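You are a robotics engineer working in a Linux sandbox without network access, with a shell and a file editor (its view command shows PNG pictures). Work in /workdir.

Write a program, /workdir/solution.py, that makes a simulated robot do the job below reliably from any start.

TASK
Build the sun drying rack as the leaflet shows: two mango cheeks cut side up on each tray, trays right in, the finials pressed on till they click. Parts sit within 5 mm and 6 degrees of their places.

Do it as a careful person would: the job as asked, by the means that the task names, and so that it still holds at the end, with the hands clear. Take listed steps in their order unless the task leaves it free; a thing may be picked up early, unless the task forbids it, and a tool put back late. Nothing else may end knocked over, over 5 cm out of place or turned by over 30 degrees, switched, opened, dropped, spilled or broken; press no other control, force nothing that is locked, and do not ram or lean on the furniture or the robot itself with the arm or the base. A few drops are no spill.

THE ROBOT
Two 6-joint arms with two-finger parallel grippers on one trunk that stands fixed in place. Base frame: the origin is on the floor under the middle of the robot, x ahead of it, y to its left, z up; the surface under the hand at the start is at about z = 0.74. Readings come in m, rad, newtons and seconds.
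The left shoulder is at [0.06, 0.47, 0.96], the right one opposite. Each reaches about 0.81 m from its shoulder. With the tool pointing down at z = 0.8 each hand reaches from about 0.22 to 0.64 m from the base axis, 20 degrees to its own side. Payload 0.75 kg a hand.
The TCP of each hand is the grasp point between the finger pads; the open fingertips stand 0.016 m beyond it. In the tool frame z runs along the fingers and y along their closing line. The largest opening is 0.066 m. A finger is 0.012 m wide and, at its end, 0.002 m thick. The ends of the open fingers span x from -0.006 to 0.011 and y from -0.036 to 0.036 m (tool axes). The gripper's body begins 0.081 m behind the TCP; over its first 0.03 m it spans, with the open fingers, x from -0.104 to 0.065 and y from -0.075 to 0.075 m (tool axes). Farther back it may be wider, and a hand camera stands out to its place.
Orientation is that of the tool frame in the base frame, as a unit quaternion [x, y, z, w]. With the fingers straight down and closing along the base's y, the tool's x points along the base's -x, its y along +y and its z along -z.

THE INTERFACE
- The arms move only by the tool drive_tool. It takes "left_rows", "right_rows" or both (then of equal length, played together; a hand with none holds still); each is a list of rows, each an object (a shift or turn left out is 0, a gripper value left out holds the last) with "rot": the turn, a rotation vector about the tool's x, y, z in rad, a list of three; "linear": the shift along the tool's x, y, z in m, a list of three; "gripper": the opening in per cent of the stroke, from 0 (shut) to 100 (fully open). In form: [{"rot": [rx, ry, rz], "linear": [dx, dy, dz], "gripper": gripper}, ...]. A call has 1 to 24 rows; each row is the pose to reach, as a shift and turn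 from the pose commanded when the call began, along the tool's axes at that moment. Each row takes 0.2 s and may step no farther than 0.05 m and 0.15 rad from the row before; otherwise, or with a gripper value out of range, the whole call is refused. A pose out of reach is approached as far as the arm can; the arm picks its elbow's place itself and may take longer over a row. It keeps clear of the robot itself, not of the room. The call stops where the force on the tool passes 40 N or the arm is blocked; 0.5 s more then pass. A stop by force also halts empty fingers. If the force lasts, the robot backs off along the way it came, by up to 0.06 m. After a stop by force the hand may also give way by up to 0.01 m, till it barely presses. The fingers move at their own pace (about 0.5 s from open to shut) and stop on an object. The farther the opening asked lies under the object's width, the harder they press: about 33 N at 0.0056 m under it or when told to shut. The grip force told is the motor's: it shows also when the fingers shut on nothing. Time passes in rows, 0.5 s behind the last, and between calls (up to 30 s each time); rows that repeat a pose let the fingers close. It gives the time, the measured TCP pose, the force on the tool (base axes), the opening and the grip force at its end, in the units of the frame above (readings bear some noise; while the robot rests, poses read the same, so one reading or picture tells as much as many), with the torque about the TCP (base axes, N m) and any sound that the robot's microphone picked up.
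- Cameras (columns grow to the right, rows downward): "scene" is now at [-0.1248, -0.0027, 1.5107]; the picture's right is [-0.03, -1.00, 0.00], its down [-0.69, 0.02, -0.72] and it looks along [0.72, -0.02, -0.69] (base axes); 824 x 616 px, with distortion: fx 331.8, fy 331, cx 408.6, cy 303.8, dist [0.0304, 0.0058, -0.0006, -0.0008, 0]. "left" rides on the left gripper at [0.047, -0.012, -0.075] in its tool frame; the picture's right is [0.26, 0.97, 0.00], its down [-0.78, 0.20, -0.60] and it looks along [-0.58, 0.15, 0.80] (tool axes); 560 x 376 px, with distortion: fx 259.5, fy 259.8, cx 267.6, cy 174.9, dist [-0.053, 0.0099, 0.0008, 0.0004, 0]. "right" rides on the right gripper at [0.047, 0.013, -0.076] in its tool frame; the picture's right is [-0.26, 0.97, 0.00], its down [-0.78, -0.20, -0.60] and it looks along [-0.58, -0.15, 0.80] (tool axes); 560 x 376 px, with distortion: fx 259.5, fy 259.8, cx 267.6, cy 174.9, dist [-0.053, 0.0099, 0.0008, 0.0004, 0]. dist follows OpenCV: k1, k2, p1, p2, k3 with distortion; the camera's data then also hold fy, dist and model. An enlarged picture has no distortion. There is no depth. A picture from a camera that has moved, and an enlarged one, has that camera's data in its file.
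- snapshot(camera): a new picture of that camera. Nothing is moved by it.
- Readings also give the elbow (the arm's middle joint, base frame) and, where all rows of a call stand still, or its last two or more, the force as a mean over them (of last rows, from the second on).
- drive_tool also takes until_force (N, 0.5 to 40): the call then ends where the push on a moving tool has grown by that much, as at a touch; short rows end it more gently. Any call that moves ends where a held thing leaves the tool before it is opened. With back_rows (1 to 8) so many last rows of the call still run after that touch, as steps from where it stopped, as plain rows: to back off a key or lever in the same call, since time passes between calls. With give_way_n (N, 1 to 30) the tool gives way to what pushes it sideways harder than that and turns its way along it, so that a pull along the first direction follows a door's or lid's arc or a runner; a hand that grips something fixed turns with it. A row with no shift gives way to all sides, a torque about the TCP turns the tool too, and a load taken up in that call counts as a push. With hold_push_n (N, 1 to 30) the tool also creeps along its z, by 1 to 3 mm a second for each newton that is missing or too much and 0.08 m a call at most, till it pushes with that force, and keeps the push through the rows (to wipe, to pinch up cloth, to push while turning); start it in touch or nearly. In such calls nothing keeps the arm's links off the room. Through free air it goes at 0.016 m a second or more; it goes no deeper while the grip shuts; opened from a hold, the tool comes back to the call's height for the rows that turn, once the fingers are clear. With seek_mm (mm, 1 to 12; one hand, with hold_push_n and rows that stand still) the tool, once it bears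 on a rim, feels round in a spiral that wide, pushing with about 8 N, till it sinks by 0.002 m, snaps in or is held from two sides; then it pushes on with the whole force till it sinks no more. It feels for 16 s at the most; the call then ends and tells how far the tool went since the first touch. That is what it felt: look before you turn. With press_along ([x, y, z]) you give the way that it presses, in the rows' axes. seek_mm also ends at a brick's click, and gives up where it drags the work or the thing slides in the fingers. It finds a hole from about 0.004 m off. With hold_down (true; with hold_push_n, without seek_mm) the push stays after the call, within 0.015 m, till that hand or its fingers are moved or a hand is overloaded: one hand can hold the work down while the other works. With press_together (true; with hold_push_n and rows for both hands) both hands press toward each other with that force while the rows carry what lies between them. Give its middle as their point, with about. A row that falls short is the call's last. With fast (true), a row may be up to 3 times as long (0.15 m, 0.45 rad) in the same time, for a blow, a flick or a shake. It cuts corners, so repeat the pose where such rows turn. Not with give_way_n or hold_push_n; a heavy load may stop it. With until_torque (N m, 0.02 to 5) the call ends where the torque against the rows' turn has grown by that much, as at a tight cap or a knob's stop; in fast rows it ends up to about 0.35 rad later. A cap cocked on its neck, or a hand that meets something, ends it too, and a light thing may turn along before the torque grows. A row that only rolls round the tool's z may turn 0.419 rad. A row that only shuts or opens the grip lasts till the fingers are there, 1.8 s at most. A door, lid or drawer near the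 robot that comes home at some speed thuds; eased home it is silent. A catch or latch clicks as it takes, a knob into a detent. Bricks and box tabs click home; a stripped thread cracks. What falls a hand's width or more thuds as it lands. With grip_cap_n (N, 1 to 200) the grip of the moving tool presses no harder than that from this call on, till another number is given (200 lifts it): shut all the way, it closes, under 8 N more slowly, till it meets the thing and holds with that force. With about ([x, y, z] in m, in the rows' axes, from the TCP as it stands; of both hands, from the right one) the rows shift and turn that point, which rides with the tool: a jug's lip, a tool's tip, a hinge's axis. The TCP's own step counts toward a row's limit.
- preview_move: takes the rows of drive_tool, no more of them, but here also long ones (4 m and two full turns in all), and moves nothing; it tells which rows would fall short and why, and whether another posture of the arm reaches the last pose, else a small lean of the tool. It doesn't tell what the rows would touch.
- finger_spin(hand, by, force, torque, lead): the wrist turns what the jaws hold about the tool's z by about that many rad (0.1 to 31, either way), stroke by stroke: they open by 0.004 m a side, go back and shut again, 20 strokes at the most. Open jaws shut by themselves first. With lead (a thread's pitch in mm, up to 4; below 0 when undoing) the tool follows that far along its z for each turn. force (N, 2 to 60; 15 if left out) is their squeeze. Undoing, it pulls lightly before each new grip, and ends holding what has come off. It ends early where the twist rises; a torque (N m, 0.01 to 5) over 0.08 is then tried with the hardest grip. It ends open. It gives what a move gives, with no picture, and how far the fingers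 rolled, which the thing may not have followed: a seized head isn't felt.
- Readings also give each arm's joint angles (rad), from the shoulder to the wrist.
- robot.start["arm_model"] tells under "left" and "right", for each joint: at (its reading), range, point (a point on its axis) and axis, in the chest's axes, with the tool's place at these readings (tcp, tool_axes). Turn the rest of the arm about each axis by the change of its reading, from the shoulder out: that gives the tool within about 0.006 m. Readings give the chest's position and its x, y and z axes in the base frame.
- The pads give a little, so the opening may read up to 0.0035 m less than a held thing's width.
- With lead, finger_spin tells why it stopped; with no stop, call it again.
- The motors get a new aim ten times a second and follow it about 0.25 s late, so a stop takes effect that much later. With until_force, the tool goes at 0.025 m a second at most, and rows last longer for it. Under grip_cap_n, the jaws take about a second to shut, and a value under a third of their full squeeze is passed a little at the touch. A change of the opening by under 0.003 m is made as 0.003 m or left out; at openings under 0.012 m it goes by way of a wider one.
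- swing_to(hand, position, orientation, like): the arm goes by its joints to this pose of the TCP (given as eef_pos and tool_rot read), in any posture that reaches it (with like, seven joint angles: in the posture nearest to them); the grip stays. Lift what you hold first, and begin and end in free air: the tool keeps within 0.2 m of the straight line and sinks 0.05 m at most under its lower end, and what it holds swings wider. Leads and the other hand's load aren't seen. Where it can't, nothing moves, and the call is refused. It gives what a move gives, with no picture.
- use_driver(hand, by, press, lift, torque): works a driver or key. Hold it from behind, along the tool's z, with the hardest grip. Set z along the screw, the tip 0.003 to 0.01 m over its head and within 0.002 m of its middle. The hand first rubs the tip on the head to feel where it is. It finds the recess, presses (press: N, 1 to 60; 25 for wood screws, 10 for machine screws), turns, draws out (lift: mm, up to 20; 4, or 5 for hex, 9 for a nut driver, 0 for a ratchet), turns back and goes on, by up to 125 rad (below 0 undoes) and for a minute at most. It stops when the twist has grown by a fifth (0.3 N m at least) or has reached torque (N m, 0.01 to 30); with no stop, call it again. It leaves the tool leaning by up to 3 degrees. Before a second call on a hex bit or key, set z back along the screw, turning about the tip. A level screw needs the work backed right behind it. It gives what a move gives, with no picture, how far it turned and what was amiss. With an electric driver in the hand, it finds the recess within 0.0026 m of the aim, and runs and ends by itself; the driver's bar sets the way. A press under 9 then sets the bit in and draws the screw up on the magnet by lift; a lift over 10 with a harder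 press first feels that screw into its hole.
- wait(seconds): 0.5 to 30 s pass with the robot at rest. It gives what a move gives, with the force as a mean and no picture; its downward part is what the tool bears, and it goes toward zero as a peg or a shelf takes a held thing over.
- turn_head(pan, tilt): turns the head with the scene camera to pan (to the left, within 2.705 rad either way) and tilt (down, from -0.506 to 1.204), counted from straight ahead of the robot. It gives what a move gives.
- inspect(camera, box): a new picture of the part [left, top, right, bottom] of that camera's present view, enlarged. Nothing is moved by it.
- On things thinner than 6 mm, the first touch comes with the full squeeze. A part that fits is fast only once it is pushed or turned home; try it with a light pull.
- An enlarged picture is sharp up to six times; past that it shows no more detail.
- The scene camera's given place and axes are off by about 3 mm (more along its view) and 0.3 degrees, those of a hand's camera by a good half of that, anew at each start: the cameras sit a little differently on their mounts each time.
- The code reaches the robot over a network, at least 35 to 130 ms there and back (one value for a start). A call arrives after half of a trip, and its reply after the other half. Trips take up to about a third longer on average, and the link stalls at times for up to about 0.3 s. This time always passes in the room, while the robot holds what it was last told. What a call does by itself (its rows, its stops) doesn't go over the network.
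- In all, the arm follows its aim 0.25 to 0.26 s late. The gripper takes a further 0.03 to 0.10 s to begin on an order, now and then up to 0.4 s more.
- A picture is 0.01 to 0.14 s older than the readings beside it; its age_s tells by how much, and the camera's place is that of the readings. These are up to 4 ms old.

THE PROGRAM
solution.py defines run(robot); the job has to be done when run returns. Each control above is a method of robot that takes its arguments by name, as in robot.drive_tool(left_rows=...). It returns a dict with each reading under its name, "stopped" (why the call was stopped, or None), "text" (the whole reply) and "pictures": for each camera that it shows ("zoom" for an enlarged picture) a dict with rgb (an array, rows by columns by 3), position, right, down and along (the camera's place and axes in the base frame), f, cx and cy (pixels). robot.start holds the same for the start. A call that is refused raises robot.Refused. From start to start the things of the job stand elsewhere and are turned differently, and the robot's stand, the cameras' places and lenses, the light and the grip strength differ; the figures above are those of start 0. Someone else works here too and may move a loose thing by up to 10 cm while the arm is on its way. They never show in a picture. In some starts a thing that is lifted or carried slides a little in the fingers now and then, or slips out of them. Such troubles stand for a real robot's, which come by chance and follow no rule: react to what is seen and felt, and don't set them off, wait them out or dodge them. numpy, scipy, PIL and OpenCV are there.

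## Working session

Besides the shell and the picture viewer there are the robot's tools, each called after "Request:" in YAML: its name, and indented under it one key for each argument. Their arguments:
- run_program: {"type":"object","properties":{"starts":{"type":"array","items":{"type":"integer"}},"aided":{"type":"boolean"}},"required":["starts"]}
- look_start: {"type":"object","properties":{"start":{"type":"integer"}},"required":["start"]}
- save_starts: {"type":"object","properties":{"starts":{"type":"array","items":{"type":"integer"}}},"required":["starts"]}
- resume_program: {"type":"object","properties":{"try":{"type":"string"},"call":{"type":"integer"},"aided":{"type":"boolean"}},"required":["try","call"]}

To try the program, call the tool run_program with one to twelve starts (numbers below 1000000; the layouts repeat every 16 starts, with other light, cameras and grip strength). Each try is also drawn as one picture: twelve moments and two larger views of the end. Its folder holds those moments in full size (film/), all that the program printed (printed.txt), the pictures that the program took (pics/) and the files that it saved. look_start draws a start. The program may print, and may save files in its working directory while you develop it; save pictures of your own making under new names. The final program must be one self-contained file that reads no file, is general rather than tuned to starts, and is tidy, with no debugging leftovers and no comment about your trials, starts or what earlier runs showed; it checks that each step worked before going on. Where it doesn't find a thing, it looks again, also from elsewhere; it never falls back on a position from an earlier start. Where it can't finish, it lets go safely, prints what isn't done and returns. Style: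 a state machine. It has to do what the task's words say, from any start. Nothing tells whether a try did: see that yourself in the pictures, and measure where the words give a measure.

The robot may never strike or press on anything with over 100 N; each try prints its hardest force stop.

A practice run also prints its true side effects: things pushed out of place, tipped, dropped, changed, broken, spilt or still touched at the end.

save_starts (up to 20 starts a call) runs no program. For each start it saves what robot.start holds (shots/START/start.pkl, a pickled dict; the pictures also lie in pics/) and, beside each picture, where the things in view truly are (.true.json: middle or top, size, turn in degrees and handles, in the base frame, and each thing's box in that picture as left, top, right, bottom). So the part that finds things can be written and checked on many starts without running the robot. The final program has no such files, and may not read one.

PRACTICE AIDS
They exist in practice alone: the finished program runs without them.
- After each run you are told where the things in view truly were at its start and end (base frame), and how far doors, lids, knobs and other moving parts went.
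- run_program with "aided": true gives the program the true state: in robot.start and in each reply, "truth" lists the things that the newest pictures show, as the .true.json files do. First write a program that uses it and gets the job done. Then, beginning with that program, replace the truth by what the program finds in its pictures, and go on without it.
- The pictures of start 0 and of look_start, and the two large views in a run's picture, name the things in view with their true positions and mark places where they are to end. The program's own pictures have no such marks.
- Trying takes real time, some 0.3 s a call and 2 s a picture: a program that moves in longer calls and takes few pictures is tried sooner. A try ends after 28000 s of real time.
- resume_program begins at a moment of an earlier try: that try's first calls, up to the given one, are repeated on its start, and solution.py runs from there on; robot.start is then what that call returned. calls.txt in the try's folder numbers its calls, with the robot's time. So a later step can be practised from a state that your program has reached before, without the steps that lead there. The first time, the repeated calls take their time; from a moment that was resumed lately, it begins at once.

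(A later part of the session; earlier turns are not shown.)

View /workdir/pics/sheet0.png

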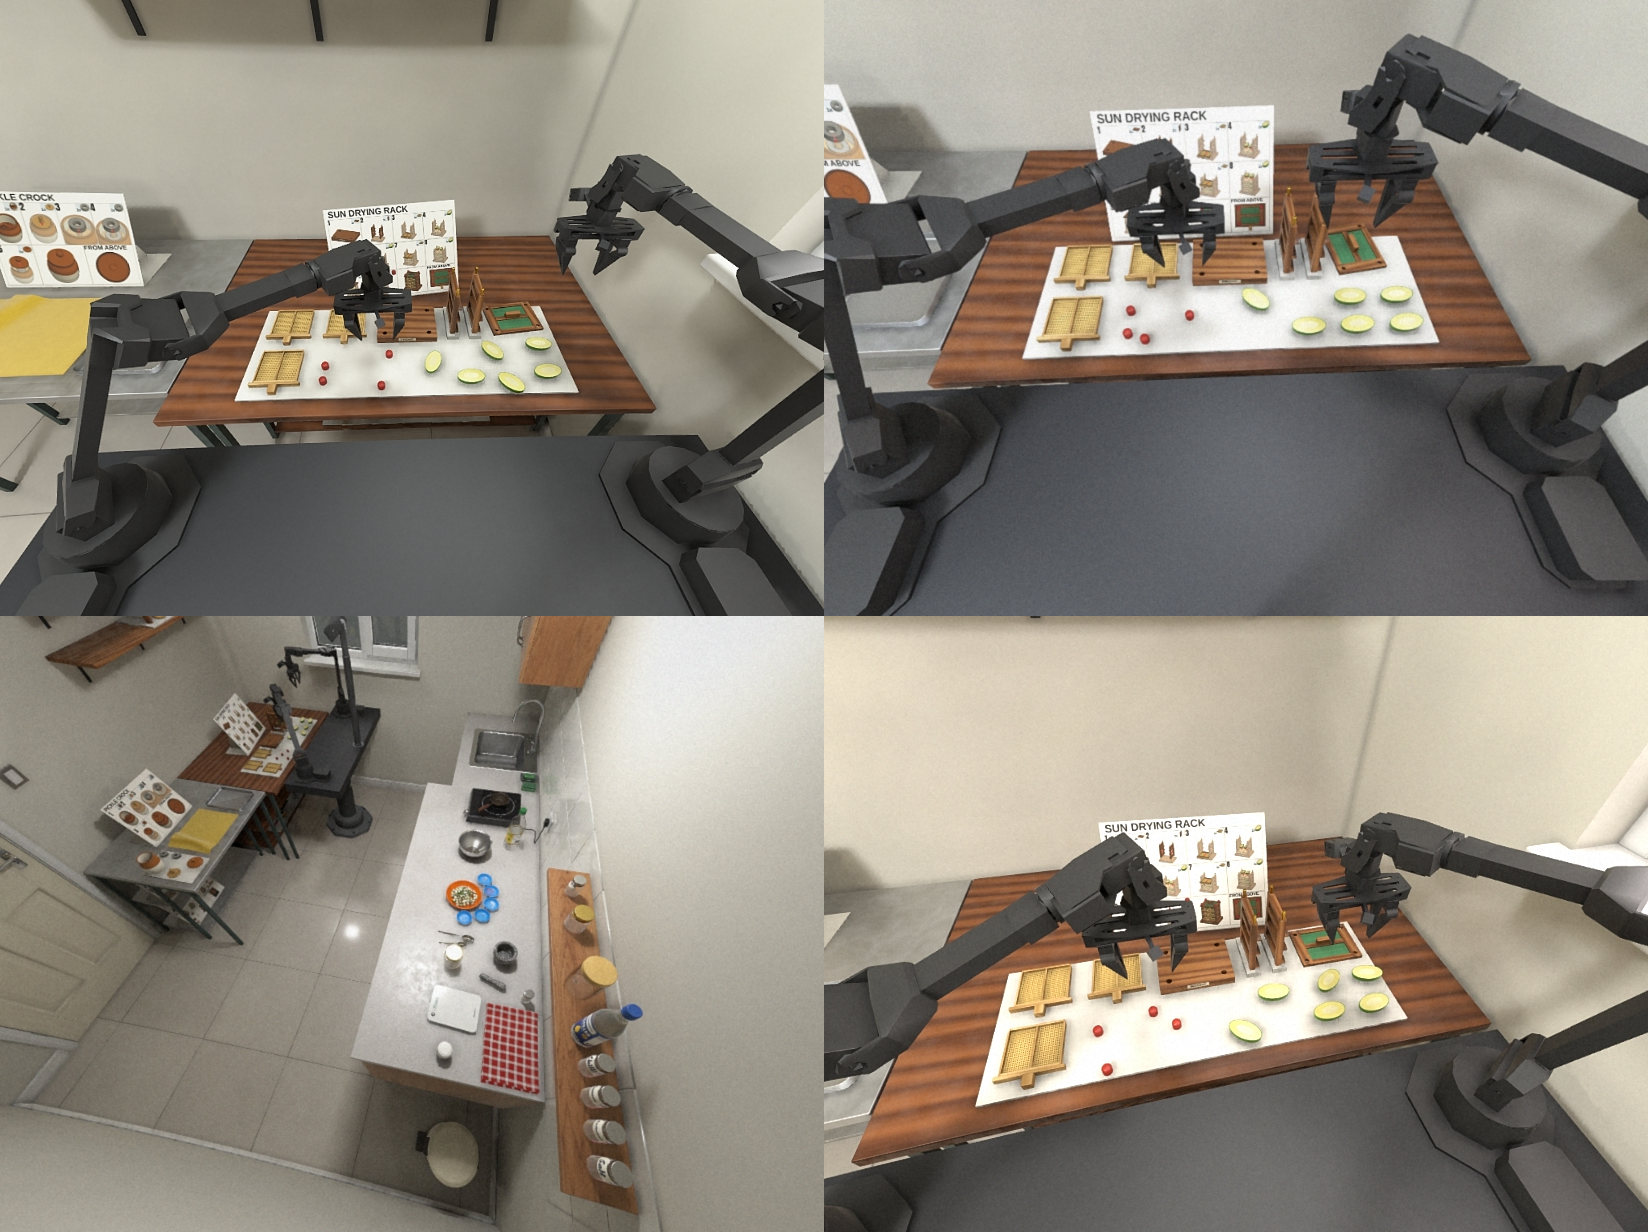

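```bash
cd /workdir; python3 - <<'E'
import json,pickle
import numpy as np
np.set_printoptions(precision=3,suppress=True)
for i in range(16):
    d=pickle.load(open(f'/workdir/shots/{i}/start.pkl','rb'))
    s=d['pictures']['scene']
    print('==',i,d['left_eef_pos'],d['right_eef_pos'],d.get('head pan, tilt'),s['position'],s['along'],s['f'],s['rgb'].shape,s.get('dist'),s.get('model'), d['chest position'], d['arm_model']['left']['point'][0])
    print('   L',d['pictures']['left']['f'],d['pictures']['left']['rgb'].shape,d['pictures']['left'].get('dist'),d['pictures']['left'].get('model'),d['left_tool_rot'],d['right_tool_rot'], list(d['pictures']))
    seen={}
    for c in ['scene','left','right']:
        for t in json.load(open(f'/workdir/shots/{i}/pics/000_{c}.true.json'))['things']:
            seen[(t['name'],tuple(t['centre']))]=t
    s=''
    for k in sorted(seen):
        t=seen[k]
        s+=f"{t['name'].split()[-1]} {t['centre'][0]:.3f} {t['centre'][1]:.3f} {t['centre'][2]:.3f} y{t['yaw']:.0f} t{t['tilt']}| "
    print('   ',s)
E
```

```text
== 0 [0.3499, 0.0529, 0.973] [0.4233, -0.3762, 1.0845] [-0.033, 0.766] [-0.125 -0.003  1.511] [ 0.72  -0.024 -0.693] 331.8 (616, 824, 3) [ 0.03   0.006 -0.001 -0.001  0.   ] radial [-0.0001, -0.0001, 0.9601] [0.06, 0.47, -0.048]
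   L 259.5 (376, 560, 3) [-0.053  0.01   0.001  0.     0.   ] radial [0.001, 1.0, 0.005, -0.004] [-0.001, 1.0, -0.002, -0.004] ['scene', 'right', 'left']
    tray 0.411 0.333 0.757 y-90 t0| tray 0.573 0.168 0.757 y-90 t0| tray 0.573 0.333 0.757 y-90 t0| side 0.575 -0.222 0.842 y-90 t0| side 0.575 -0.157 0.842 y-90 t0| cheek 0.351 -0.283 0.759 y-42 t0| cheek 0.372 -0.182 0.759 y0 t0| cheek 0.383 -0.388 0.759 y6 t0| cheek 0.421 -0.086 0.759 y69 t0| cheek 0.456 -0.256 0.759 y-53 t0| cheek 0.477 -0.393 0.759 y175 t0| roof 0.593 -0.348 0.763 y97 t0| finial 0.356 0.054 0.758 y-101 t0| finial 0.375 0.208 0.758 y-90 t0| finial 0.422 0.209 0.758 y-168 t0| finial 0.457 0.035 0.758 y-112 t0| 
== 1 [0.3461, 0.0738, 0.9734] [0.2953, -0.1946, 1.102] [-0.038, 0.948] [-0.134 -0.003  1.497] [ 0.583 -0.022 -0.812] 396.8 (616, 824, 3) [ 0.03   0.006 -0.001 -0.001  0.   ] radial [0.0, -0.0, 0.9598] [0.06, 0.47, -0.048]
   L 259.5 (376, 560, 3) [-0.053  0.01   0.001  0.     0.   ] radial [0.001, 1.0, 0.005, -0.004] [-0.001, 1.0, -0.004, -0.004] ['scene', 'right', 'left']
    tray 0.361 0.333 0.757 y-90 t0| tray 0.523 0.168 0.757 y-90 t0| tray 0.523 0.333 0.757 y-90 t0| side 0.525 -0.222 0.842 y-90 t0| side 0.525 -0.157 0.842 y-90 t0| cheek 0.322 -0.392 0.759 y10 t0| cheek 0.322 -0.287 0.759 y5 t0| cheek 0.322 -0.182 0.759 y0 t0| cheek 0.397 -0.392 0.759 y5 t0| cheek 0.397 -0.287 0.759 y0 t0| cheek 0.398 -0.073 0.759 y-43 t0| roof 0.559 -0.328 0.763 y9 t0| finial 0.310 0.170 0.758 y127 t0| finial 0.325 0.208 0.758 y-90 t0| finial 0.367 0.076 0.758 y-106 t0| finial 0.385 0.208 0.758 y-90 t0| 
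== 2 [0.3506, 0.0491, 0.9962] [0.3304, -0.2563, 1.1052] None [-1.131  2.46   2.288] [ 0.104 -0.514 -0.851] 315.5 (616, 824, 3) [ 0.03   0.006 -0.001 -0.001  0.   ] radial [0.0001, -0.0002, 0.9599] [0.06, 0.47, -0.048]
   L 259.5 (376, 560, 3) [-0.053  0.01   0.001  0.     0.   ] radial [0.001, 1.0, 0.005, -0.003] [-0.001, 1.0, -0.003, -0.003] ['scene', 'right', 'left']
    tray 0.410 0.333 0.757 y-90 t0| tray 0.572 0.168 0.757 y-90 t0| tray 0.572 0.333 0.757 y-90 t0| side 0.575 -0.222 0.842 y-90 t0| side 0.575 -0.157 0.842 y-90 t0| cheek 0.359 -0.188 0.759 y50 t0| cheek 0.372 -0.392 0.759 y10 t0| cheek 0.372 -0.287 0.759 y5 t0| cheek 0.435 -0.098 0.759 y93 t0| cheek 0.447 -0.392 0.759 y5 t0| cheek 0.453 -0.250 0.759 y167 t0| roof 0.609 -0.338 0.763 y-155 t0| finial 0.347 0.187 0.758 y128 t0| finial 0.390 0.088 0.758 y93 t0| finial 0.414 0.148 0.758 y-120 t0| finial 0.435 0.208 0.758 y-90 t0| 
== 3 [0.2893, 0.0218, 1.0464] [0.3109, -0.326, 1.0223] [-0.22, 0.747] [-0.126 -0.018  1.512] [ 0.717 -0.16  -0.679] 399.4 (616, 824, 3) [ 0.03   0.006 -0.001 -0.001  0.   ] radial [0.0001, 0.0001, 0.96] [0.06, 0.47, -0.0481]
   L 259.5 (376, 560, 3) [-0.053  0.01   0.001  0.     0.   ] radial [0.001, 1.0, 0.006, -0.003] [-0.001, 1.0, -0.003, -0.003] ['scene', 'right', 'left']
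    tray 0.361 0.283 0.757 y-90 t0| tray 0.523 0.118 0.757 y-90 t0| tray 0.523 0.283 0.757 y-90 t0| side 0.525 -0.272 0.842 y-90 t0| side 0.525 -0.207 0.842 y-90 t0| cheek 0.313 -0.145 0.759 y142 t0| cheek 0.322 -0.442 0.759 y10 t0| cheek 0.322 -0.337 0.759 y5 t0| cheek 0.397 -0.232 0.759 y-5 t0| cheek 0.402 -0.368 0.759 y39 t0| cheek 0.404 -0.466 0.759 y-9 t0| roof 0.525 -0.409 0.763 y-90 t0| finial 0.294 0.138 0.758 y-64 t0| finial 0.366 -0.006 0.758 y-99 t0| finial 0.385 0.158 0.758 y-90 t0| finial 0.409 0.041 0.758 y80 t0| 
== 4 [0.3518, 0.0429, 0.9962] [0.3416, -0.3633, 1.003] [-0.171, 0.942] [-0.135 -0.013  1.497] [ 0.579 -0.101 -0.809] 410.6 (616, 824, 3) [ 0.03   0.006 -0.001 -0.001  0.   ] radial [0.0001, 0.0001, 0.9599] [0.06, 0.47, -0.0481]
   L 259.5 (376, 560, 3) [-0.053  0.01   0.001  0.     0.   ] radial [0.001, 1.0, 0.006, -0.004] [-0.001, 1.0, -0.001, -0.003] ['scene', 'right', 'left']
    tray 0.361 0.283 0.757 y-90 t0| tray 0.523 0.118 0.757 y-90 t0| tray 0.523 0.283 0.757 y-90 t0| side 0.525 -0.272 0.842 y-90 t0| side 0.525 -0.207 0.842 y-90 t0| cheek 0.315 -0.453 0.759 y100 t0| cheek 0.322 -0.337 0.759 y5 t0| cheek 0.322 -0.232 0.759 y0 t0| cheek 0.397 -0.337 0.759 y0 t0| cheek 0.401 -0.158 0.759 y0 t0| cheek 0.418 -0.438 0.759 y178 t0| roof 0.558 -0.388 0.763 y99 t0| finial 0.309 0.133 0.758 y162 t0| finial 0.369 0.030 0.758 y144 t0| finial 0.385 0.098 0.758 y-90 t0| finial 0.407 0.184 0.758 y17 t0| 
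== 5 [0.3484, 0.0636, 1.0176] [0.3942, -0.3392, 1.0128] [-0.269, 0.96] [-0.138 -0.019  1.496] [ 0.552 -0.152 -0.82 ] 307.4 (616, 824, 3) [ 0.03   0.006 -0.001 -0.001  0.   ] radial [0.0, -0.0001, 0.9599] [0.06, 0.47, -0.0481]
   L 259.5 (376, 560, 3) [-0.053  0.01   0.001  0.     0.   ] radial [0.001, 1.0, 0.006, -0.003] [-0.001, 1.0, -0.002, -0.004] ['scene', 'right', 'left']
    tray 0.461 0.283 0.757 y-90 t0| tray 0.623 0.118 0.757 y-90 t0| tray 0.623 0.283 0.757 y-90 t0| side 0.625 -0.272 0.842 y-90 t0| side 0.625 -0.207 0.842 y-90 t0| cheek 0.391 -0.181 0.759 y55 t0| cheek 0.411 -0.435 0.759 y-25 t0| cheek 0.422 -0.337 0.759 y5 t0| cheek 0.497 -0.442 0.759 y5 t0| cheek 0.497 -0.337 0.759 y0 t0| cheek 0.497 -0.232 0.759 y-5 t0| roof 0.662 -0.411 0.763 y-157 t0| finial 0.411 0.166 0.758 y-117 t0| finial 0.447 -0.009 0.758 y-87 t0| finial 0.485 0.158 0.758 y-90 t0| finial 0.514 0.065 0.758 y-87 t0| 
== 6 [0.2867, 0.0459, 1.0477] [0.3558, -0.2641, 1.0414] None [-0.466  2.634  2.241] [-0.208 -0.648 -0.732] 388.7 (616, 824, 3) [ 0.03   0.006 -0.001 -0.001  0.   ] radial [-0.0, -0.0001, 0.9601] [0.06, 0.47, -0.048]
   L 259.5 (376, 560, 3) [-0.053  0.01   0.001  0.     0.   ] radial [0.0, 1.0, 0.006, -0.004] [-0.001, 1.0, -0.002, -0.004] ['scene', 'right', 'left']
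    tray 0.398 0.327 0.757 y-16 t0| tray 0.573 0.168 0.757 y-90 t0| tray 0.573 0.333 0.757 y-90 t0| side 0.575 -0.222 0.842 y-90 t0| side 0.575 -0.157 0.842 y-90 t0| cheek 0.359 -0.321 0.759 y-95 t0| cheek 0.366 -0.405 0.759 y119 t0| cheek 0.373 -0.150 0.759 y90 t0| cheek 0.447 -0.392 0.759 y5 t0| cheek 0.447 -0.287 0.759 y0 t0| cheek 0.447 -0.182 0.759 y-5 t0| roof 0.603 -0.340 0.763 y-149 t0| finial 0.349 0.215 0.758 y-46 t0| finial 0.363 0.086 0.758 y-24 t0| finial 0.422 0.205 0.758 y5 t0| finial 0.427 0.035 0.758 y-40 t0| 
== 7 [0.3467, 0.0712, 0.9737] [0.4507, -0.2787, 1.0038] None [-1.394  2.285  2.311] [ 0.543 -0.716 -0.439] 827.6 (616, 824, 3) [ 0.03   0.006 -0.001 -0.001  0.   ] radial [0.0002, -0.0, 0.9601] [0.06, 0.47, -0.048]
   L 259.5 (376, 560, 3) [-0.053  0.01   0.001  0.     0.   ] radial [0.001, 1.0, 0.006, -0.004] [0.0, 1.0, -0.002, -0.004] ['scene', 'right', 'left']
    tray 0.411 0.333 0.757 y-90 t0| tray 0.573 0.168 0.757 y-90 t0| tray 0.573 0.333 0.757 y-90 t0| side 0.575 -0.222 0.842 y-90 t0| side 0.575 -0.157 0.842 y-90 t0| cheek 0.372 -0.392 0.759 y10 t0| cheek 0.372 -0.287 0.759 y5 t0| cheek 0.372 -0.182 0.759 y0 t0| cheek 0.445 -0.157 0.759 y151 t0| cheek 0.447 -0.392 0.759 y5 t0| cheek 0.447 -0.287 0.759 y0 t0| roof 0.596 -0.357 0.763 y-3 t0| finial 0.373 0.074 0.758 y77 t0| finial 0.392 0.207 0.758 y8 t0| finial 0.428 0.049 0.758 y168 t0| finial 0.432 0.218 0.758 y17 t0| 
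== 8 [0.3394, 0.1021, 1.0206] [0.3426, -0.2395, 1.0471] None [-0.947  2.525  2.281] [ 0.008 -0.566 -0.824] 374.9 (616, 824, 3) [ 0.03   0.006 -0.001 -0.001  0.   ] radial [-0.0, -0.0, 0.9601] [0.06, 0.47, -0.048]
   L 259.5 (376, 560, 3) [-0.053  0.01   0.001  0.     0.   ] radial [0.0, 1.0, 0.005, -0.004] [0.0, 1.0, -0.003, -0.004] ['scene', 'right', 'left']
    tray 0.410 0.333 0.757 y-90 t0| tray 0.572 0.168 0.757 y-90 t0| tray 0.572 0.333 0.757 y-90 t0| side 0.575 -0.222 0.842 y-90 t0| side 0.575 -0.157 0.842 y-90 t0| cheek 0.349 -0.278 0.759 y151 t0| cheek 0.372 -0.392 0.759 y10 t0| cheek 0.402 -0.086 0.759 y153 t0| cheek 0.447 -0.392 0.759 y5 t0| cheek 0.447 -0.287 0.759 y0 t0| cheek 0.447 -0.182 0.759 y-5 t0| roof 0.575 -0.359 0.763 y-90 t0| finial 0.360 0.205 0.758 y95 t0| finial 0.363 0.077 0.758 y-64 t0| finial 0.423 0.078 0.758 y-134 t0| finial 0.435 0.208 0.758 y-90 t0| 
== 9 [0.3401, 0.0985, 1.0265] [0.433, -0.312, 1.0278] [-0.19, 0.93] [-0.135 -0.014  1.498] [ 0.586 -0.113 -0.802] 363.0 (616, 824, 3) [ 0.03   0.006 -0.001 -0.001  0.   ] radial [0.0001, -0.0, 0.96] [0.06, 0.47, -0.048]
   L 259.5 (376, 560, 3) [-0.053  0.01   0.001  0.     0.   ] radial [0.001, 1.0, 0.005, -0.004] [-0.001, 1.0, -0.002, -0.005] ['scene', 'right', 'left']
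    tray 0.411 0.333 0.757 y-90 t0| tray 0.573 0.168 0.757 y-90 t0| tray 0.573 0.333 0.757 y-90 t0| side 0.575 -0.222 0.842 y-90 t0| side 0.575 -0.157 0.842 y-90 t0| cheek 0.363 -0.387 0.759 y112 t0| cheek 0.368 -0.236 0.759 y167 t0| cheek 0.391 -0.077 0.759 y-90 t0| cheek 0.447 -0.392 0.759 y5 t0| cheek 0.447 -0.287 0.759 y0 t0| cheek 0.447 -0.182 0.759 y-5 t0| roof 0.575 -0.359 0.763 y-90 t0| finial 0.372 0.097 0.758 y139 t0| finial 0.375 0.208 0.758 y-90 t0| finial 0.422 0.104 0.758 y-69 t0| finial 0.435 0.208 0.758 y-90 t0| 
== 10 [0.2899, 0.0038, 1.0471] [0.3472, -0.293, 1.1051] None [-1.199  2.315  2.346] [ 0.486 -0.746 -0.455] 827.6 (616, 824, 3) [ 0.03   0.006 -0.001 -0.001  0.   ] radial [-0.0001, 0.0001, 0.9601] [0.06, 0.47, -0.0481]
   L 259.5 (376, 560, 3) [-0.053  0.01   0.001  0.     0.   ] radial [0.001, 1.0, 0.007, -0.003] [-0.001, 1.0, -0.003, -0.003] ['scene', 'right', 'left']
    tray 0.411 0.283 0.757 y-90 t0| tray 0.573 0.118 0.757 y-90 t0| tray 0.573 0.283 0.757 y-90 t0| side 0.575 -0.272 0.842 y-90 t0| side 0.575 -0.207 0.842 y-90 t0| cheek 0.372 -0.442 0.759 y10 t0| cheek 0.372 -0.337 0.759 y5 t0| cheek 0.386 -0.132 0.759 y-37 t0| cheek 0.447 -0.442 0.759 y5 t0| cheek 0.447 -0.337 0.759 y0 t0| cheek 0.452 -0.240 0.759 y129 t0| roof 0.585 -0.417 0.763 y44 t0| finial 0.375 0.098 0.758 y-90 t0| finial 0.391 0.154 0.758 y37 t0| finial 0.407 0.039 0.758 y-84 t0| finial 0.433 0.181 0.758 y96 t0| 
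== 11 [0.3443, 0.0833, 0.9735] [0.3145, -0.2764, 1.0967] None [-0.547  2.554  2.335] [-0.172 -0.605 -0.778] 404.8 (616, 824, 3) [ 0.03   0.006 -0.001 -0.001  0.   ] radial [0.0001, -0.0001, 0.9599] [0.06, 0.47, -0.048]
   L 259.5 (376, 560, 3) [-0.053  0.01   0.001  0.     0.   ] radial [0.001, 1.0, 0.006, -0.004] [0.0, 1.0, -0.003, -0.003] ['scene', 'right', 'left']
    tray 0.411 0.333 0.757 y-90 t0| tray 0.573 0.168 0.757 y-90 t0| tray 0.573 0.333 0.757 y-90 t0| side 0.575 -0.222 0.842 y-90 t0| side 0.575 -0.157 0.842 y-90 t0| cheek 0.353 -0.421 0.759 y-48 t0| cheek 0.372 -0.287 0.759 y5 t0| cheek 0.372 -0.182 0.759 y0 t0| cheek 0.447 -0.392 0.759 y5 t0| cheek 0.447 -0.287 0.759 y0 t0| cheek 0.454 -0.129 0.759 y0 t0| roof 0.634 -0.367 0.763 y17 t0| finial 0.356 0.215 0.758 y162 t0| finial 0.412 0.110 0.758 y131 t0| finial 0.435 0.208 0.758 y-90 t0| finial 0.447 0.047 0.758 y-76 t0| 
== 12 [0.34, 0.0995, 0.9743] [0.3092, -0.1726, 1.0621] [-0.065, 0.85] [-0.129 -0.005  1.504] [ 0.659 -0.043 -0.751] 427.6 (616, 824, 3) [ 0.03   0.006 -0.001 -0.001  0.   ] radial [-0.0, 0.0, 0.9601] [0.06, 0.47, -0.048]
   L 259.5 (376, 560, 3) [-0.053  0.01   0.001  0.     0.   ] radial [0.0, 1.0, 0.005, -0.004] [-0.001, 1.0, -0.004, -0.004] ['scene', 'right', 'left']
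    tray 0.411 0.333 0.757 y-90 t0| tray 0.573 0.168 0.757 y-90 t0| tray 0.573 0.333 0.757 y-90 t0| side 0.575 -0.222 0.842 y-90 t0| side 0.575 -0.157 0.842 y-90 t0| cheek 0.372 -0.392 0.759 y10 t0| cheek 0.372 -0.287 0.759 y5 t0| cheek 0.419 -0.067 0.759 y-78 t0| cheek 0.438 -0.160 0.759 y-63 t0| cheek 0.447 -0.392 0.759 y5 t0| cheek 0.447 -0.287 0.759 y0 t0| roof 0.575 -0.359 0.763 y-90 t0| finial 0.375 0.208 0.758 y-90 t0| finial 0.381 0.083 0.758 y162 t0| finial 0.455 0.237 0.758 y-58 t0| finial 0.462 0.123 0.758 y39 t0| 
== 13 [0.3542, -0.005, 0.9731] [0.4153, -0.372, 1.044] None [-1.019  2.615  2.133] [-0.006 -0.646 -0.763] 412.7 (616, 824, 3) [ 0.03   0.006 -0.001 -0.001  0.   ] radial [0.0, -0.0001, 0.96] [0.06, 0.47, -0.048]
   L 259.5 (376, 560, 3) [-0.053  0.01   0.001  0.     0.   ] radial [0.001, 1.0, 0.006, -0.003] [0.0, 1.0, -0.002, -0.005] ['scene', 'right', 'left']
    tray 0.361 0.283 0.757 y-90 t0| tray 0.523 0.118 0.757 y-90 t0| tray 0.560 0.281 0.757 y16 t0| side 0.525 -0.272 0.842 y-90 t0| side 0.525 -0.207 0.842 y-90 t0| cheek 0.322 -0.442 0.759 y10 t0| cheek 0.322 -0.337 0.759 y5 t0| cheek 0.328 -0.162 0.759 y-173 t0| cheek 0.397 -0.337 0.759 y0 t0| cheek 0.409 -0.442 0.759 y-162 t0| cheek 0.414 -0.187 0.759 y-178 t0| roof 0.584 -0.391 0.763 y104 t0| finial 0.311 0.071 0.758 y97 t0| finial 0.331 0.174 0.758 y176 t0| finial 0.371 0.144 0.758 y149 t0| finial 0.418 -0.002 0.758 y-43 t0| 
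== 14 [0.3537, -0.0059, 0.9719] [0.3713, -0.4014, 1.0145] None [-1.101  2.604  2.114] [ 0.032 -0.639 -0.769] 393.3 (616, 824, 3) [ 0.03   0.006 -0.001 -0.001  0.   ] radial [0.0001, -0.0002, 0.9598] [0.06, 0.47, -0.0481]
   L 259.5 (376, 560, 3) [-0.053  0.01   0.001  0.     0.   ] radial [0.001, 1.0, 0.007, -0.004] [-0.002, 1.0, -0.002, -0.004] ['scene', 'right', 'left']
    tray 0.331 0.273 0.757 y-11 t0| tray 0.523 0.118 0.757 y-90 t0| tray 0.523 0.283 0.757 y-90 t0| side 0.525 -0.272 0.842 y-90 t0| side 0.525 -0.207 0.842 y-90 t0| cheek 0.306 -0.203 0.759 y60 t0| cheek 0.322 -0.442 0.759 y10 t0| cheek 0.322 -0.337 0.759 y5 t0| cheek 0.397 -0.442 0.759 y5 t0| cheek 0.397 -0.337 0.759 y0 t0| cheek 0.401 -0.113 0.759 y-20 t0| roof 0.564 -0.396 0.763 y20 t0| finial 0.321 0.143 0.758 y145 t0| finial 0.342 0.023 0.758 y46 t0| finial 0.367 0.104 0.758 y140 t0| finial 0.373 0.165 0.758 y-153 t0| 
== 15 [0.3515, 0.0423, 1.0229] [0.3285, -0.3198, 1.0477] [-0.089, 0.969] [-0.136 -0.006  1.495] [ 0.565 -0.051 -0.824] 429.8 (616, 824, 3) [ 0.03   0.006 -0.001 -0.001  0.   ] radial [0.0, 0.0001, 0.96] [0.06, 0.47, -0.0481]
   L 259.5 (376, 560, 3) [-0.053  0.01   0.001  0.     0.   ] radial [0.001, 1.0, 0.006, -0.005] [-0.001, 1.0, -0.002, -0.005] ['scene', 'right', 'left']
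    tray 0.361 0.283 0.757 y-90 t0| tray 0.523 0.118 0.757 y-90 t0| tray 0.523 0.283 0.757 y-90 t0| side 0.525 -0.272 0.842 y-90 t0| side 0.525 -0.207 0.842 y-90 t0| cheek 0.322 -0.442 0.759 y10 t0| cheek 0.322 -0.337 0.759 y5 t0| cheek 0.322 -0.232 0.759 y0 t0| cheek 0.387 -0.131 0.759 y-66 t0| cheek 0.397 -0.442 0.759 y5 t0| cheek 0.397 -0.337 0.759 y0 t0| roof 0.574 -0.408 0.763 y-118 t0| finial 0.299 0.177 0.758 y114 t0| finial 0.326 0.048 0.758 y179 t0| finial 0.385 0.158 0.758 y-90 t0| finial 0.404 0.062 0.758 y-29 t0| 
```

View /workdir/pics/sheet1.png

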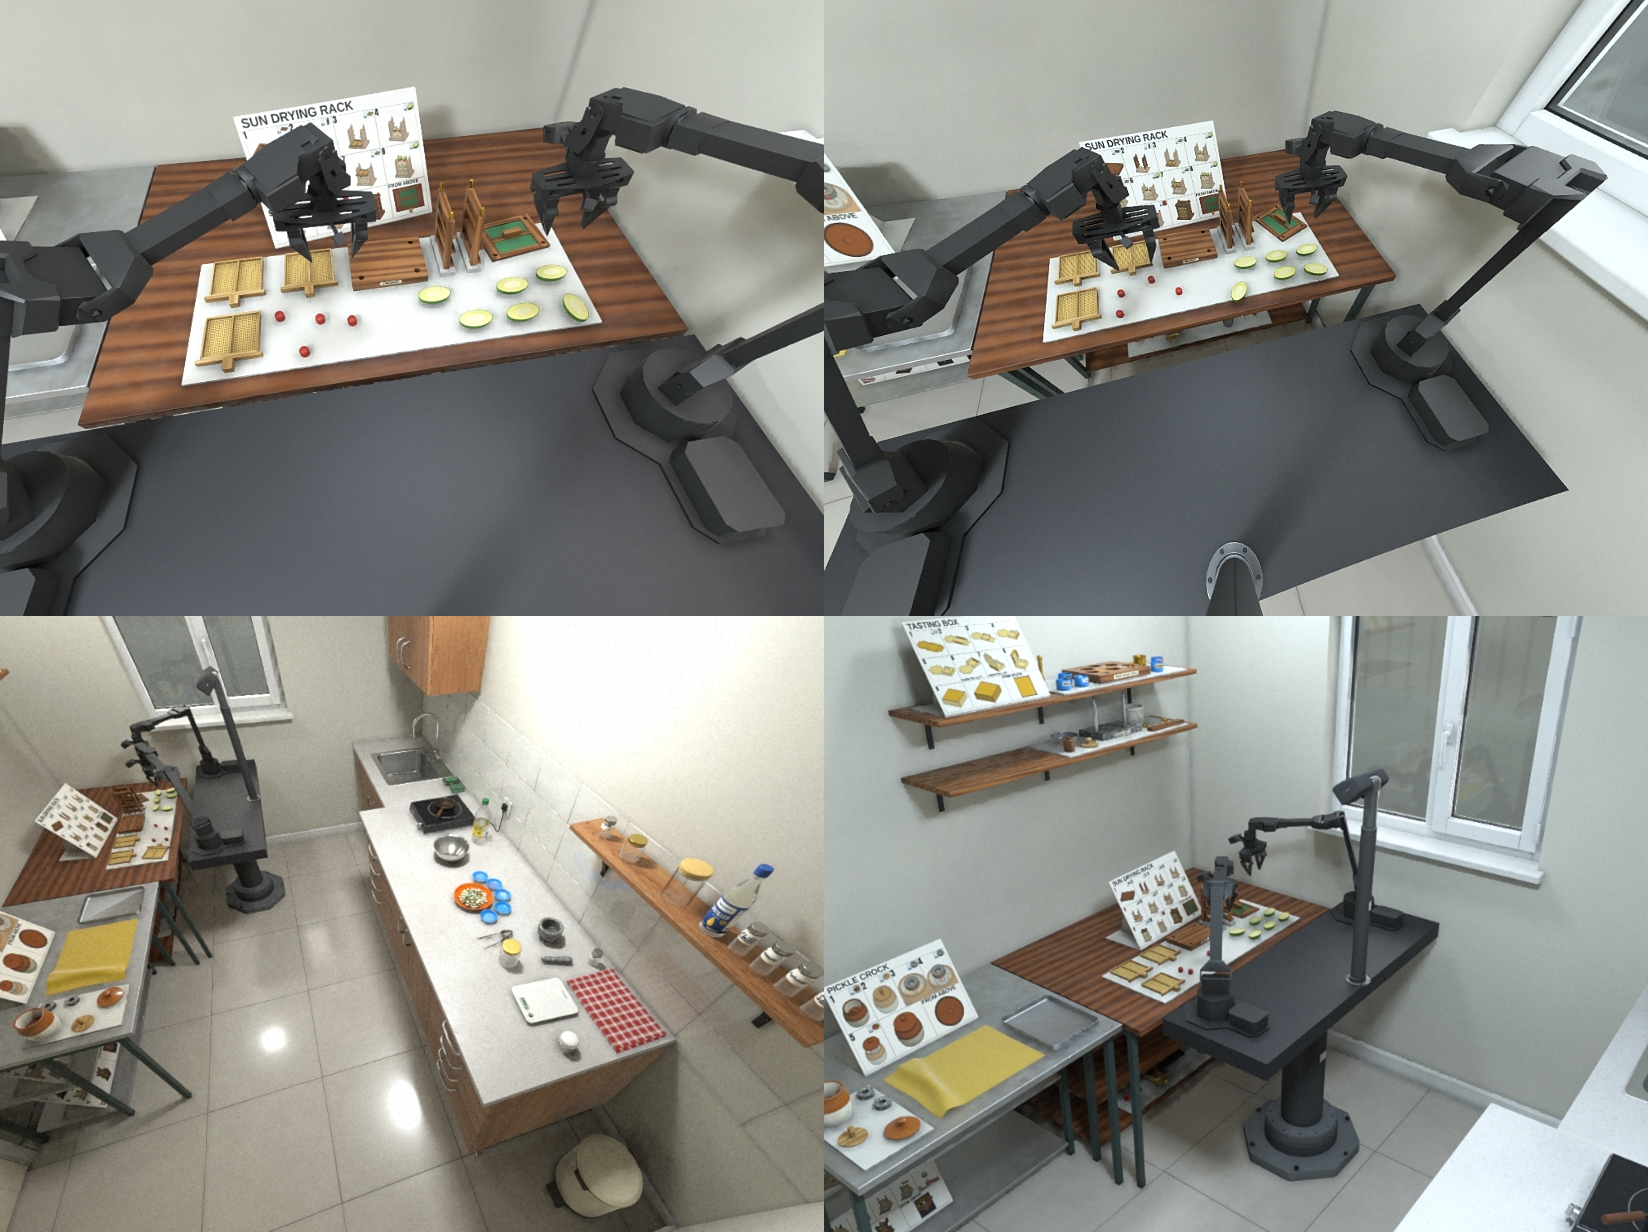

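View /workdir/pics/sheet2.png

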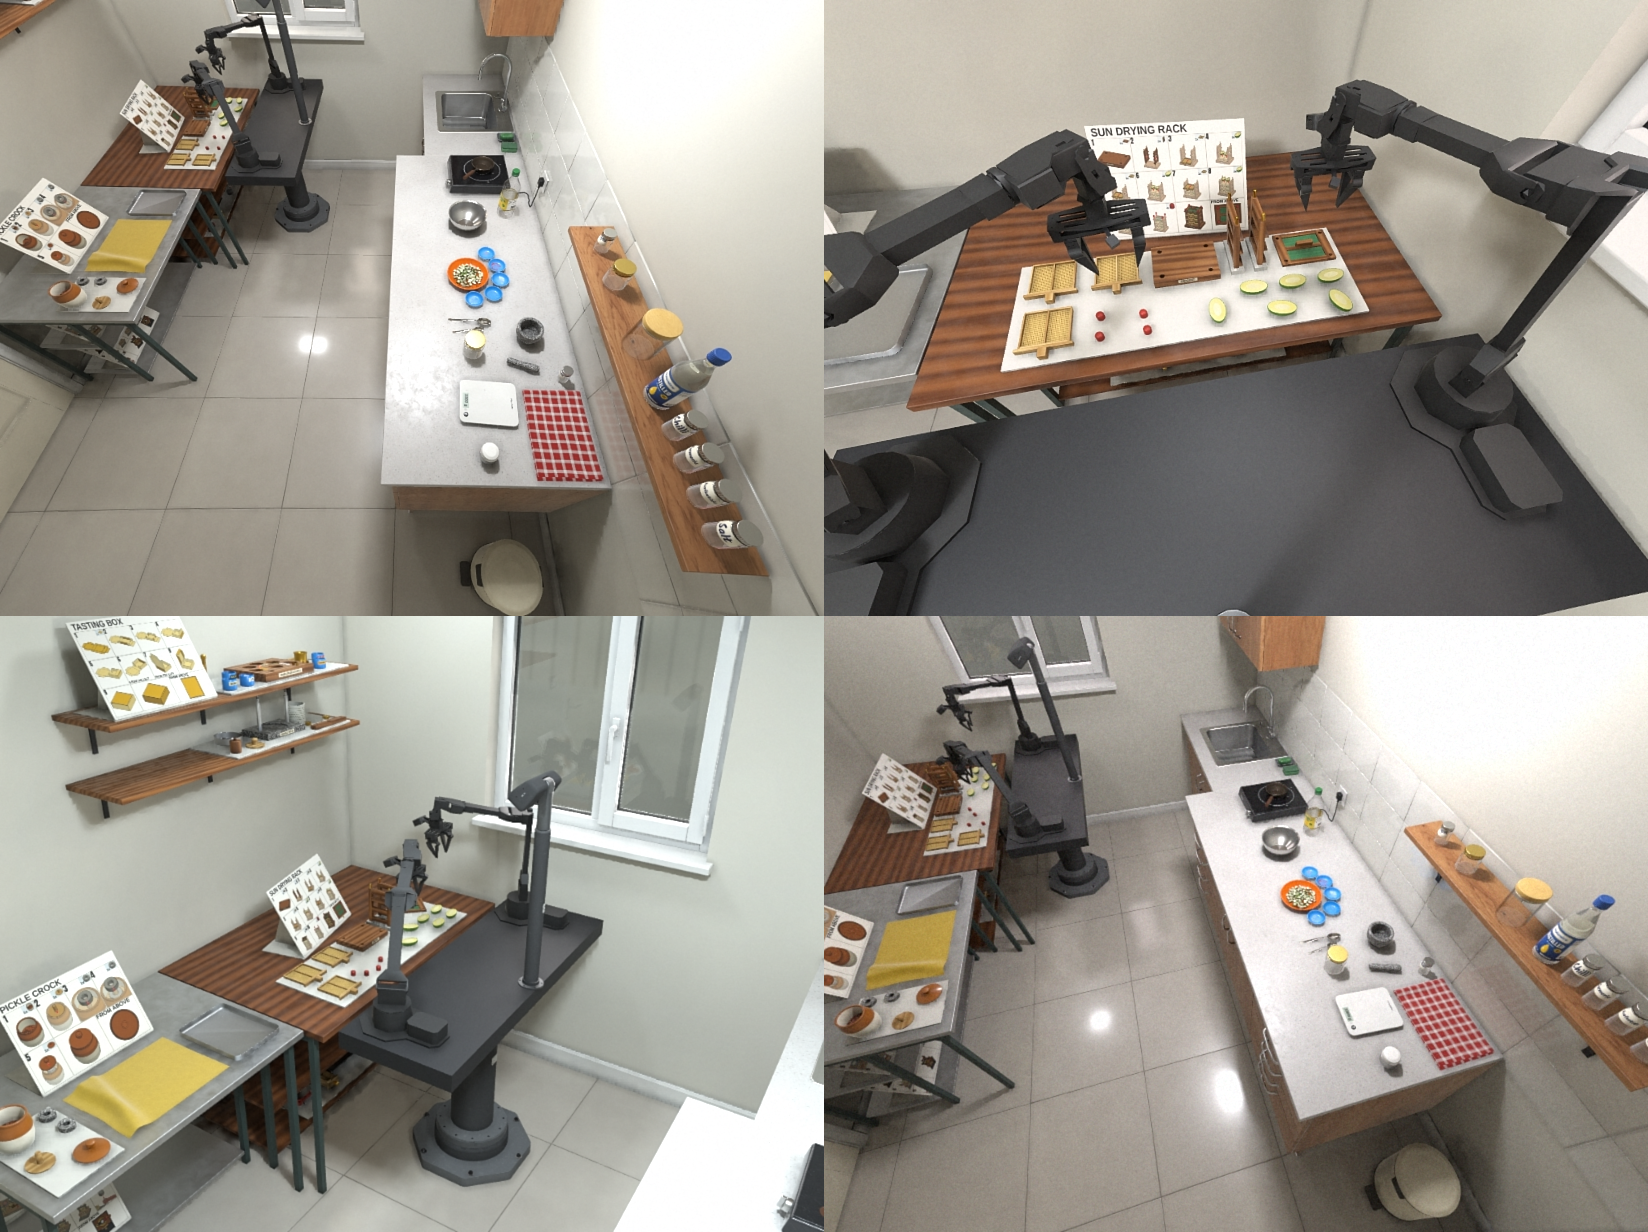

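View /workdir/pics/sheet3.png

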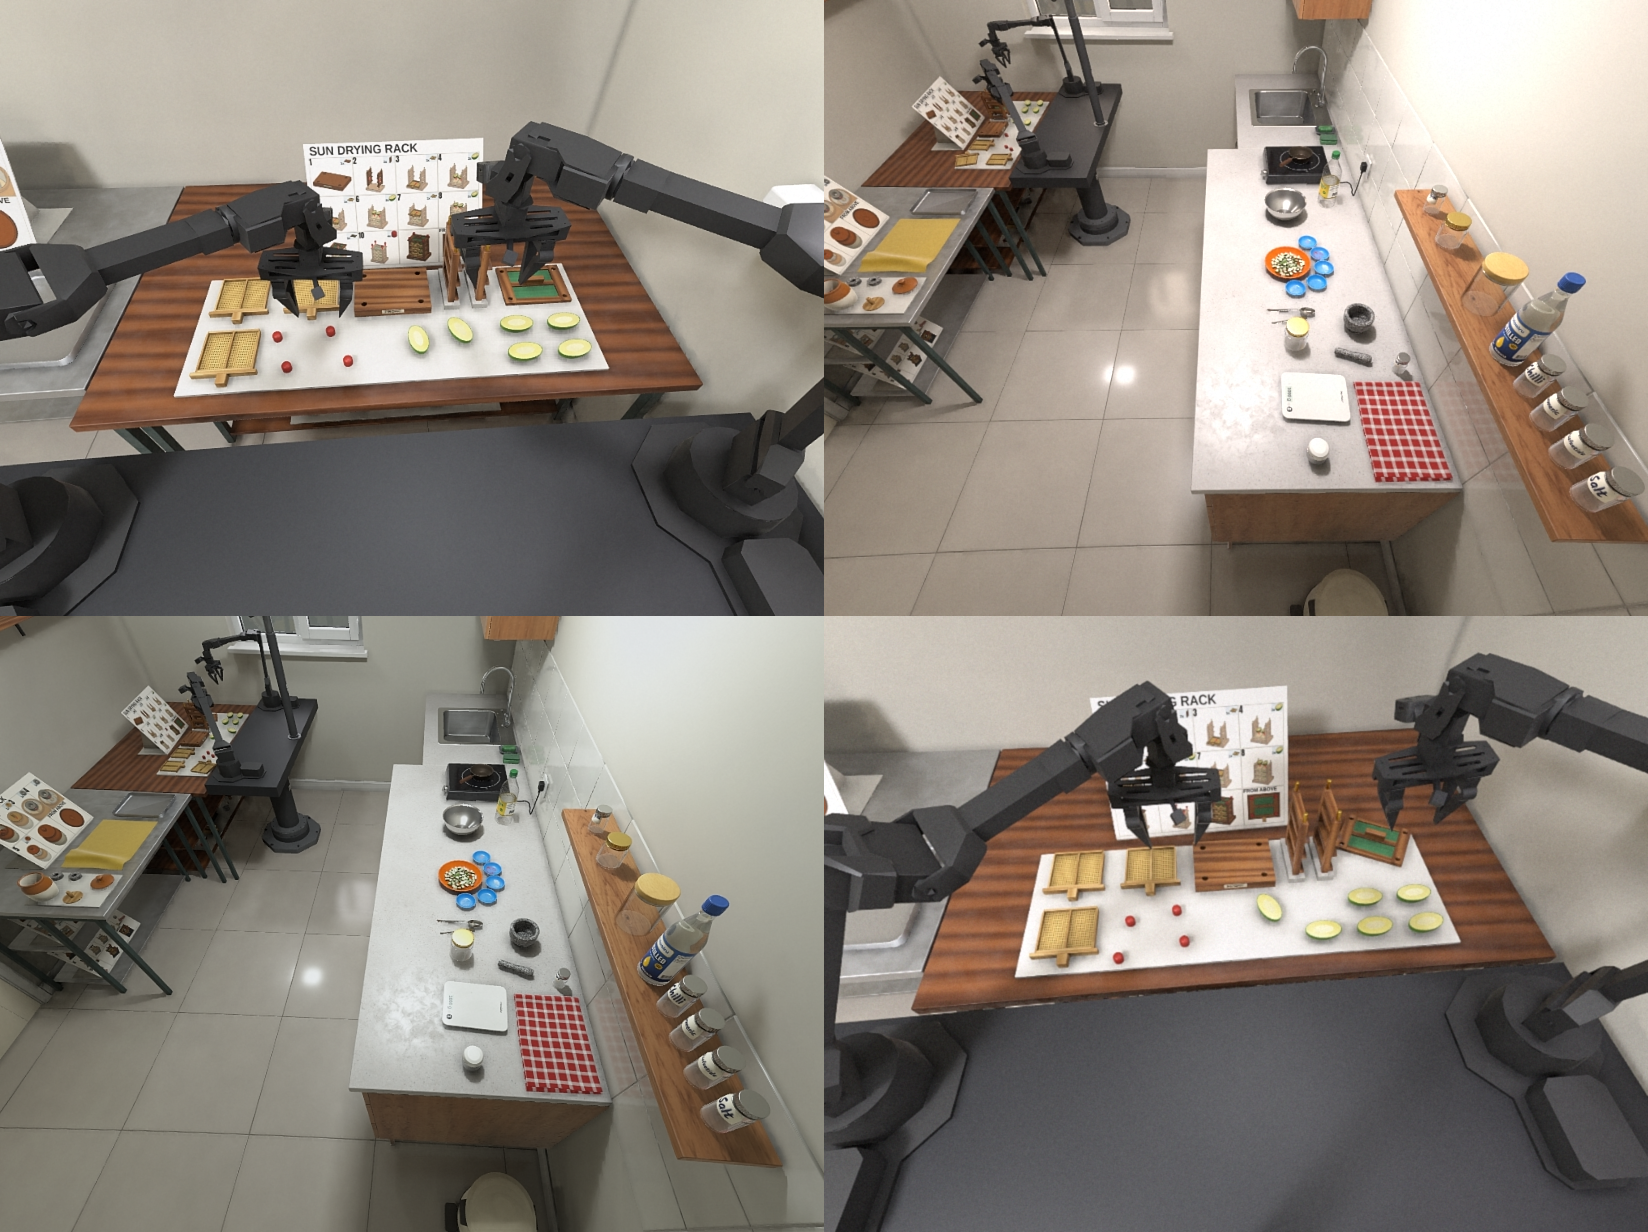

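```bash
cd /workdir; cat > solution.py <<'E'
import numpy as np
from scipy.spatial.transform import Rotation as R
def run(robot):
    last=robot.start
    def go(hand,pos,rot):
        nonlocal last
        p=np.array(last[hand+'_eef_pos']); r=R.from_quat(last[hand+'_tool_rot'])
        d=r.inv().apply(np.array(pos)-p); w=(r.inv()*rot).as_rotvec()
        n=int(max(np.linalg.norm(d)/0.04,np.linalg.norm(w)/0.13))+1
        rows=[{'linear':list(d*k/n),'rot':list(w*k/n)} for k in range(1,n+1)]
        last=robot.drive_tool(**{hand+'_rows':rows})
        print(last['text'], list(last['pictures']))
    D=R.from_quat([0,1,0,0])
    go('left',[0.35,0.42,1.1],D)
    go('right',[0.35,-0.45,1.1],D)
    r=robot.snapshot(camera='scene'); print(r['text'])
    r=robot.inspect(camera='scene',box=[295,130,495,275]); print(r['text'],{k:(v if k!='rgb' else v.shape) for k,v in r['pictures']['zoom'].items()})
    for b in ([300,150,400,215],[395,145,495,210],[300,205,400,270],[395,205,495,270],[345,215,505,325],[190,270,350,390],[480,250,610,370]):
        robot.inspect(camera='scene',box=b)
    print(dir(robot))
E
```

```text
(no output)
```

Request:
run_program:
  starts: [12]
  aided: true

```text
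start 12: the program ran to its end; ended at 5 s after 11 calls; force stops 0; side effects: none; picture: runs/002_start12/film.png
truly, at the start (base frame, m): ladder side middle [0.575, -0.157, 0.842], turned -90.0 degrees; ladder side middle [0.575, -0.222, 0.842], turned -90.0 degrees; cane tray middle [0.573, 0.168, 0.757], turned -90.0 degrees; mango cheek middle [0.419, -0.067, 0.759], turned -78.0 degrees; mango cheek middle [0.438, -0.16, 0.759], turned -63.0 degrees; cane tray middle [0.573, 0.333, 0.757], turned -90.0 degrees; mango cheek middle [0.372, -0.287, 0.759], turned 5.0 degrees; mango cheek middle [0.447, -0.287, 0.759], turned 0.0 degrees; cane tray middle [0.411, 0.333, 0.757], turned -90.0 degrees; mango cheek middle [0.372, -0.392, 0.759], turned 10.0 degrees; mango cheek middle [0.447, -0.392, 0.759], turned 5.0 degrees; net roof middle [0.575, -0.359, 0.763], turned -90.0 degrees; red finial middle [0.375, 0.208, 0.758], turned -90.0 degrees; red finial middle [0.455, 0.237, 0.758], turned -58.0 degrees; red finial middle [0.381, 0.083, 0.758], turned 162.0 degrees; red finial middle [0.462, 0.123, 0.758], turned 39.0 degrees
truly, at the end (base frame, m): ladder side middle [0.575, -0.157, 0.842], turned -90.0 degrees; ladder side middle [0.575, -0.222, 0.842], turned -90.0 degrees; cane tray middle [0.573, 0.168, 0.757], turned -90.0 degrees; mango cheek middle [0.419, -0.067, 0.759], turned -78.0 degrees; mango cheek middle [0.438, -0.16, 0.759], turned -63.0 degrees; cane tray middle [0.573, 0.333, 0.757], turned -90.0 degrees; mango cheek middle [0.372, -0.287, 0.759], turned 5.0 degrees; mango cheek middle [0.447, -0.287, 0.759], turned 0.0 degrees; cane tray middle [0.411, 0.333, 0.757], turned -90.0 degrees; mango cheek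 middle [0.372, -0.392, 0.759], turned 10.0 degrees; mango cheek middle [0.447, -0.392, 0.759], turned 5.0 degrees; net roof middle [0.575, -0.359, 0.763], turned -90.0 degrees; red finial middle [0.375, 0.208, 0.758], turned -90.0 degrees; red finial middle [0.455, 0.237, 0.758], turned -58.0 degrees; red finial middle [0.381, 0.083, 0.758], turned 162.0 degrees; red finial middle [0.462, 0.123, 0.758], turned 39.0 degrees
t: 2.4
left_eef_pos: [0.3523, 0.4183, 1.092]
left_tool_rot: [0.0, 1.0, -0.003, -0.013]
left_wrist_force: [2.2, 0.8, -3.3]
left_torque: [0.01, -0.15, 0.03]
left_opening: 0.0661
left_gripper_force: 0.1
left_joint angles: [0.169, -0.187, 0.0, 1.67, 0.009, 1.682, 0.169]
left_elbow: [0.0628, 0.47, 1.2659]
right_eef_pos: [0.309, -0.1724, 1.0621]
right_tool_rot: [-0.001, 1.0, -0.004, -0.004]
right_wrist_force: [-0.9, -0.4, 0.2]
right_torque: [-0.02, -0.05, -0.01]
right_opening: 0.0661
right_gripper_force: 0.2
right_joint angles: [0.873, 0.105, 0.0, 1.435, 0.002, 1.616, 0.871]
right_elbow: [0.118, -0.4011, 1.2522]
left joints allow a turn about the tool's z of: [3.142, -2.793]
chest position: [-0.0, 0.0, 0.9601]
chest axes: [[1.0, 0.0, 0.0], [0.0, 1.0, 0.0], [0.0, 0.0, 1.0]]
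head pan, tilt: [-0.065, 0.85] []
t: 4.5
left_eef_pos: [0.3523, 0.4194, 1.0932]
left_tool_rot: [-0.001, 1.0, -0.003, -0.012]
left_wrist_force: [0.8, -0.9, -4.7]
left_torque: [0.02, -0.2, 0.01]
left_opening: 0.0661
left_gripper_force: 0.0
left_joint angles: [0.164, -0.187, 0.0, 1.667, 0.01, 1.686, 0.166]
left_elbow: [0.0628, 0.47, 1.2659]
right_eef_pos: [0.3506, -0.4486, 1.0911]
right_tool_rot: [-0.002, 1.0, 0.005, -0.013]
right_wrist_force: [0.2, -0.2, -5.6]
right_torque: [-0.04, -0.2, -0.04]
right_opening: 0.0661
right_gripper_force: 0.1
right_joint angles: [0.065, -0.204, 0.0, 1.691, 0.012, 1.679, 0.061]
right_elbow: [0.0581, -0.47, 1.266]
right joints allow a turn about the tool's z of: [2.967, -2.967]
chest position: [-0.0, 0.0, 0.9601]
chest axes: [[1.0, 0.0, 0.0], [0.0, 1.0, 0.0], [0.0, 0.0, 1.0]]
head pan, tilt: [-0.065, 0.85] []
taken
4.13 times; it has an f, cx and cy of its own {'position': array([-0.129 , -0.005 ,  1.5039]), 'right': array([-0.0647, -0.9979,  0.    ]), 'down': array([-0.7497,  0.0486, -0.66  ]), 'along': array([ 0.6586, -0.0427, -0.7513]), 'f': 1765.3, 'cx': 467.4, 'cy': 723.4, 'age_s': 0.04, 'rgb': (613, 824, 3)}
['Refused', '__class__', '__copy__', '__deepcopy__', '__delattr__', '__dict__', '__dir__', '__doc__', '__eq__', '__firstlineno__', '__format__', '__ge__', '__getattr__', '__getattribute__', '__getstate__', '__gt__', '__hash__', '__init__', '__init_subclass__', '__le__', '__lt__', '__module__', '__ne__', '__new__', '__reduce__', '__reduce_ex__', '__repr__', '__setattr__', '__sizeof__', '__static_attributes__', '__str__', '__subclasshook__', '__weakref__', '_answer', '_n', 'start']
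```

```bash
cd /workdir; ls -R runs/002_start12; cat runs/002_start12/calls.txt
```

```text
runs/002_start12:
calls.txt
film
film.png
pics
printed.txt
solution.py

runs/002_start12/film:
00_0s.png
01_0s.png
02_0s.png
03_5s.png
04_5s.png
05_5s.png
06_5s.png
07_5s.png
08_5s.png
09_5s.png
10_5s.png
11_5s.png

runs/002_start12/pics:
000_left.json
000_left.png
000_right.json
000_right.png
000_scene.json
000_scene.png
003_scene.json
003_scene.png
004_zoom.json
004_zoom.png
005_zoom.json
005_zoom.png
006_zoom.json
006_zoom.png
007_zoom.json
007_zoom.png
008_zoom.json
008_zoom.png
009_zoom.json
009_zoom.png
010_zoom.json
010_zoom.png
011_zoom.json
011_zoom.png
1 2.4 s drive_tool
2 4.5 s drive_tool
3 4.6 s snapshot
4 4.6 s inspect
5 4.7 s inspect
6 4.8 s inspect
7 4.8 s inspect
8 4.9 s inspect
9 4.9 s inspect
10 5.0 s inspect
11 5.1 s inspect
```

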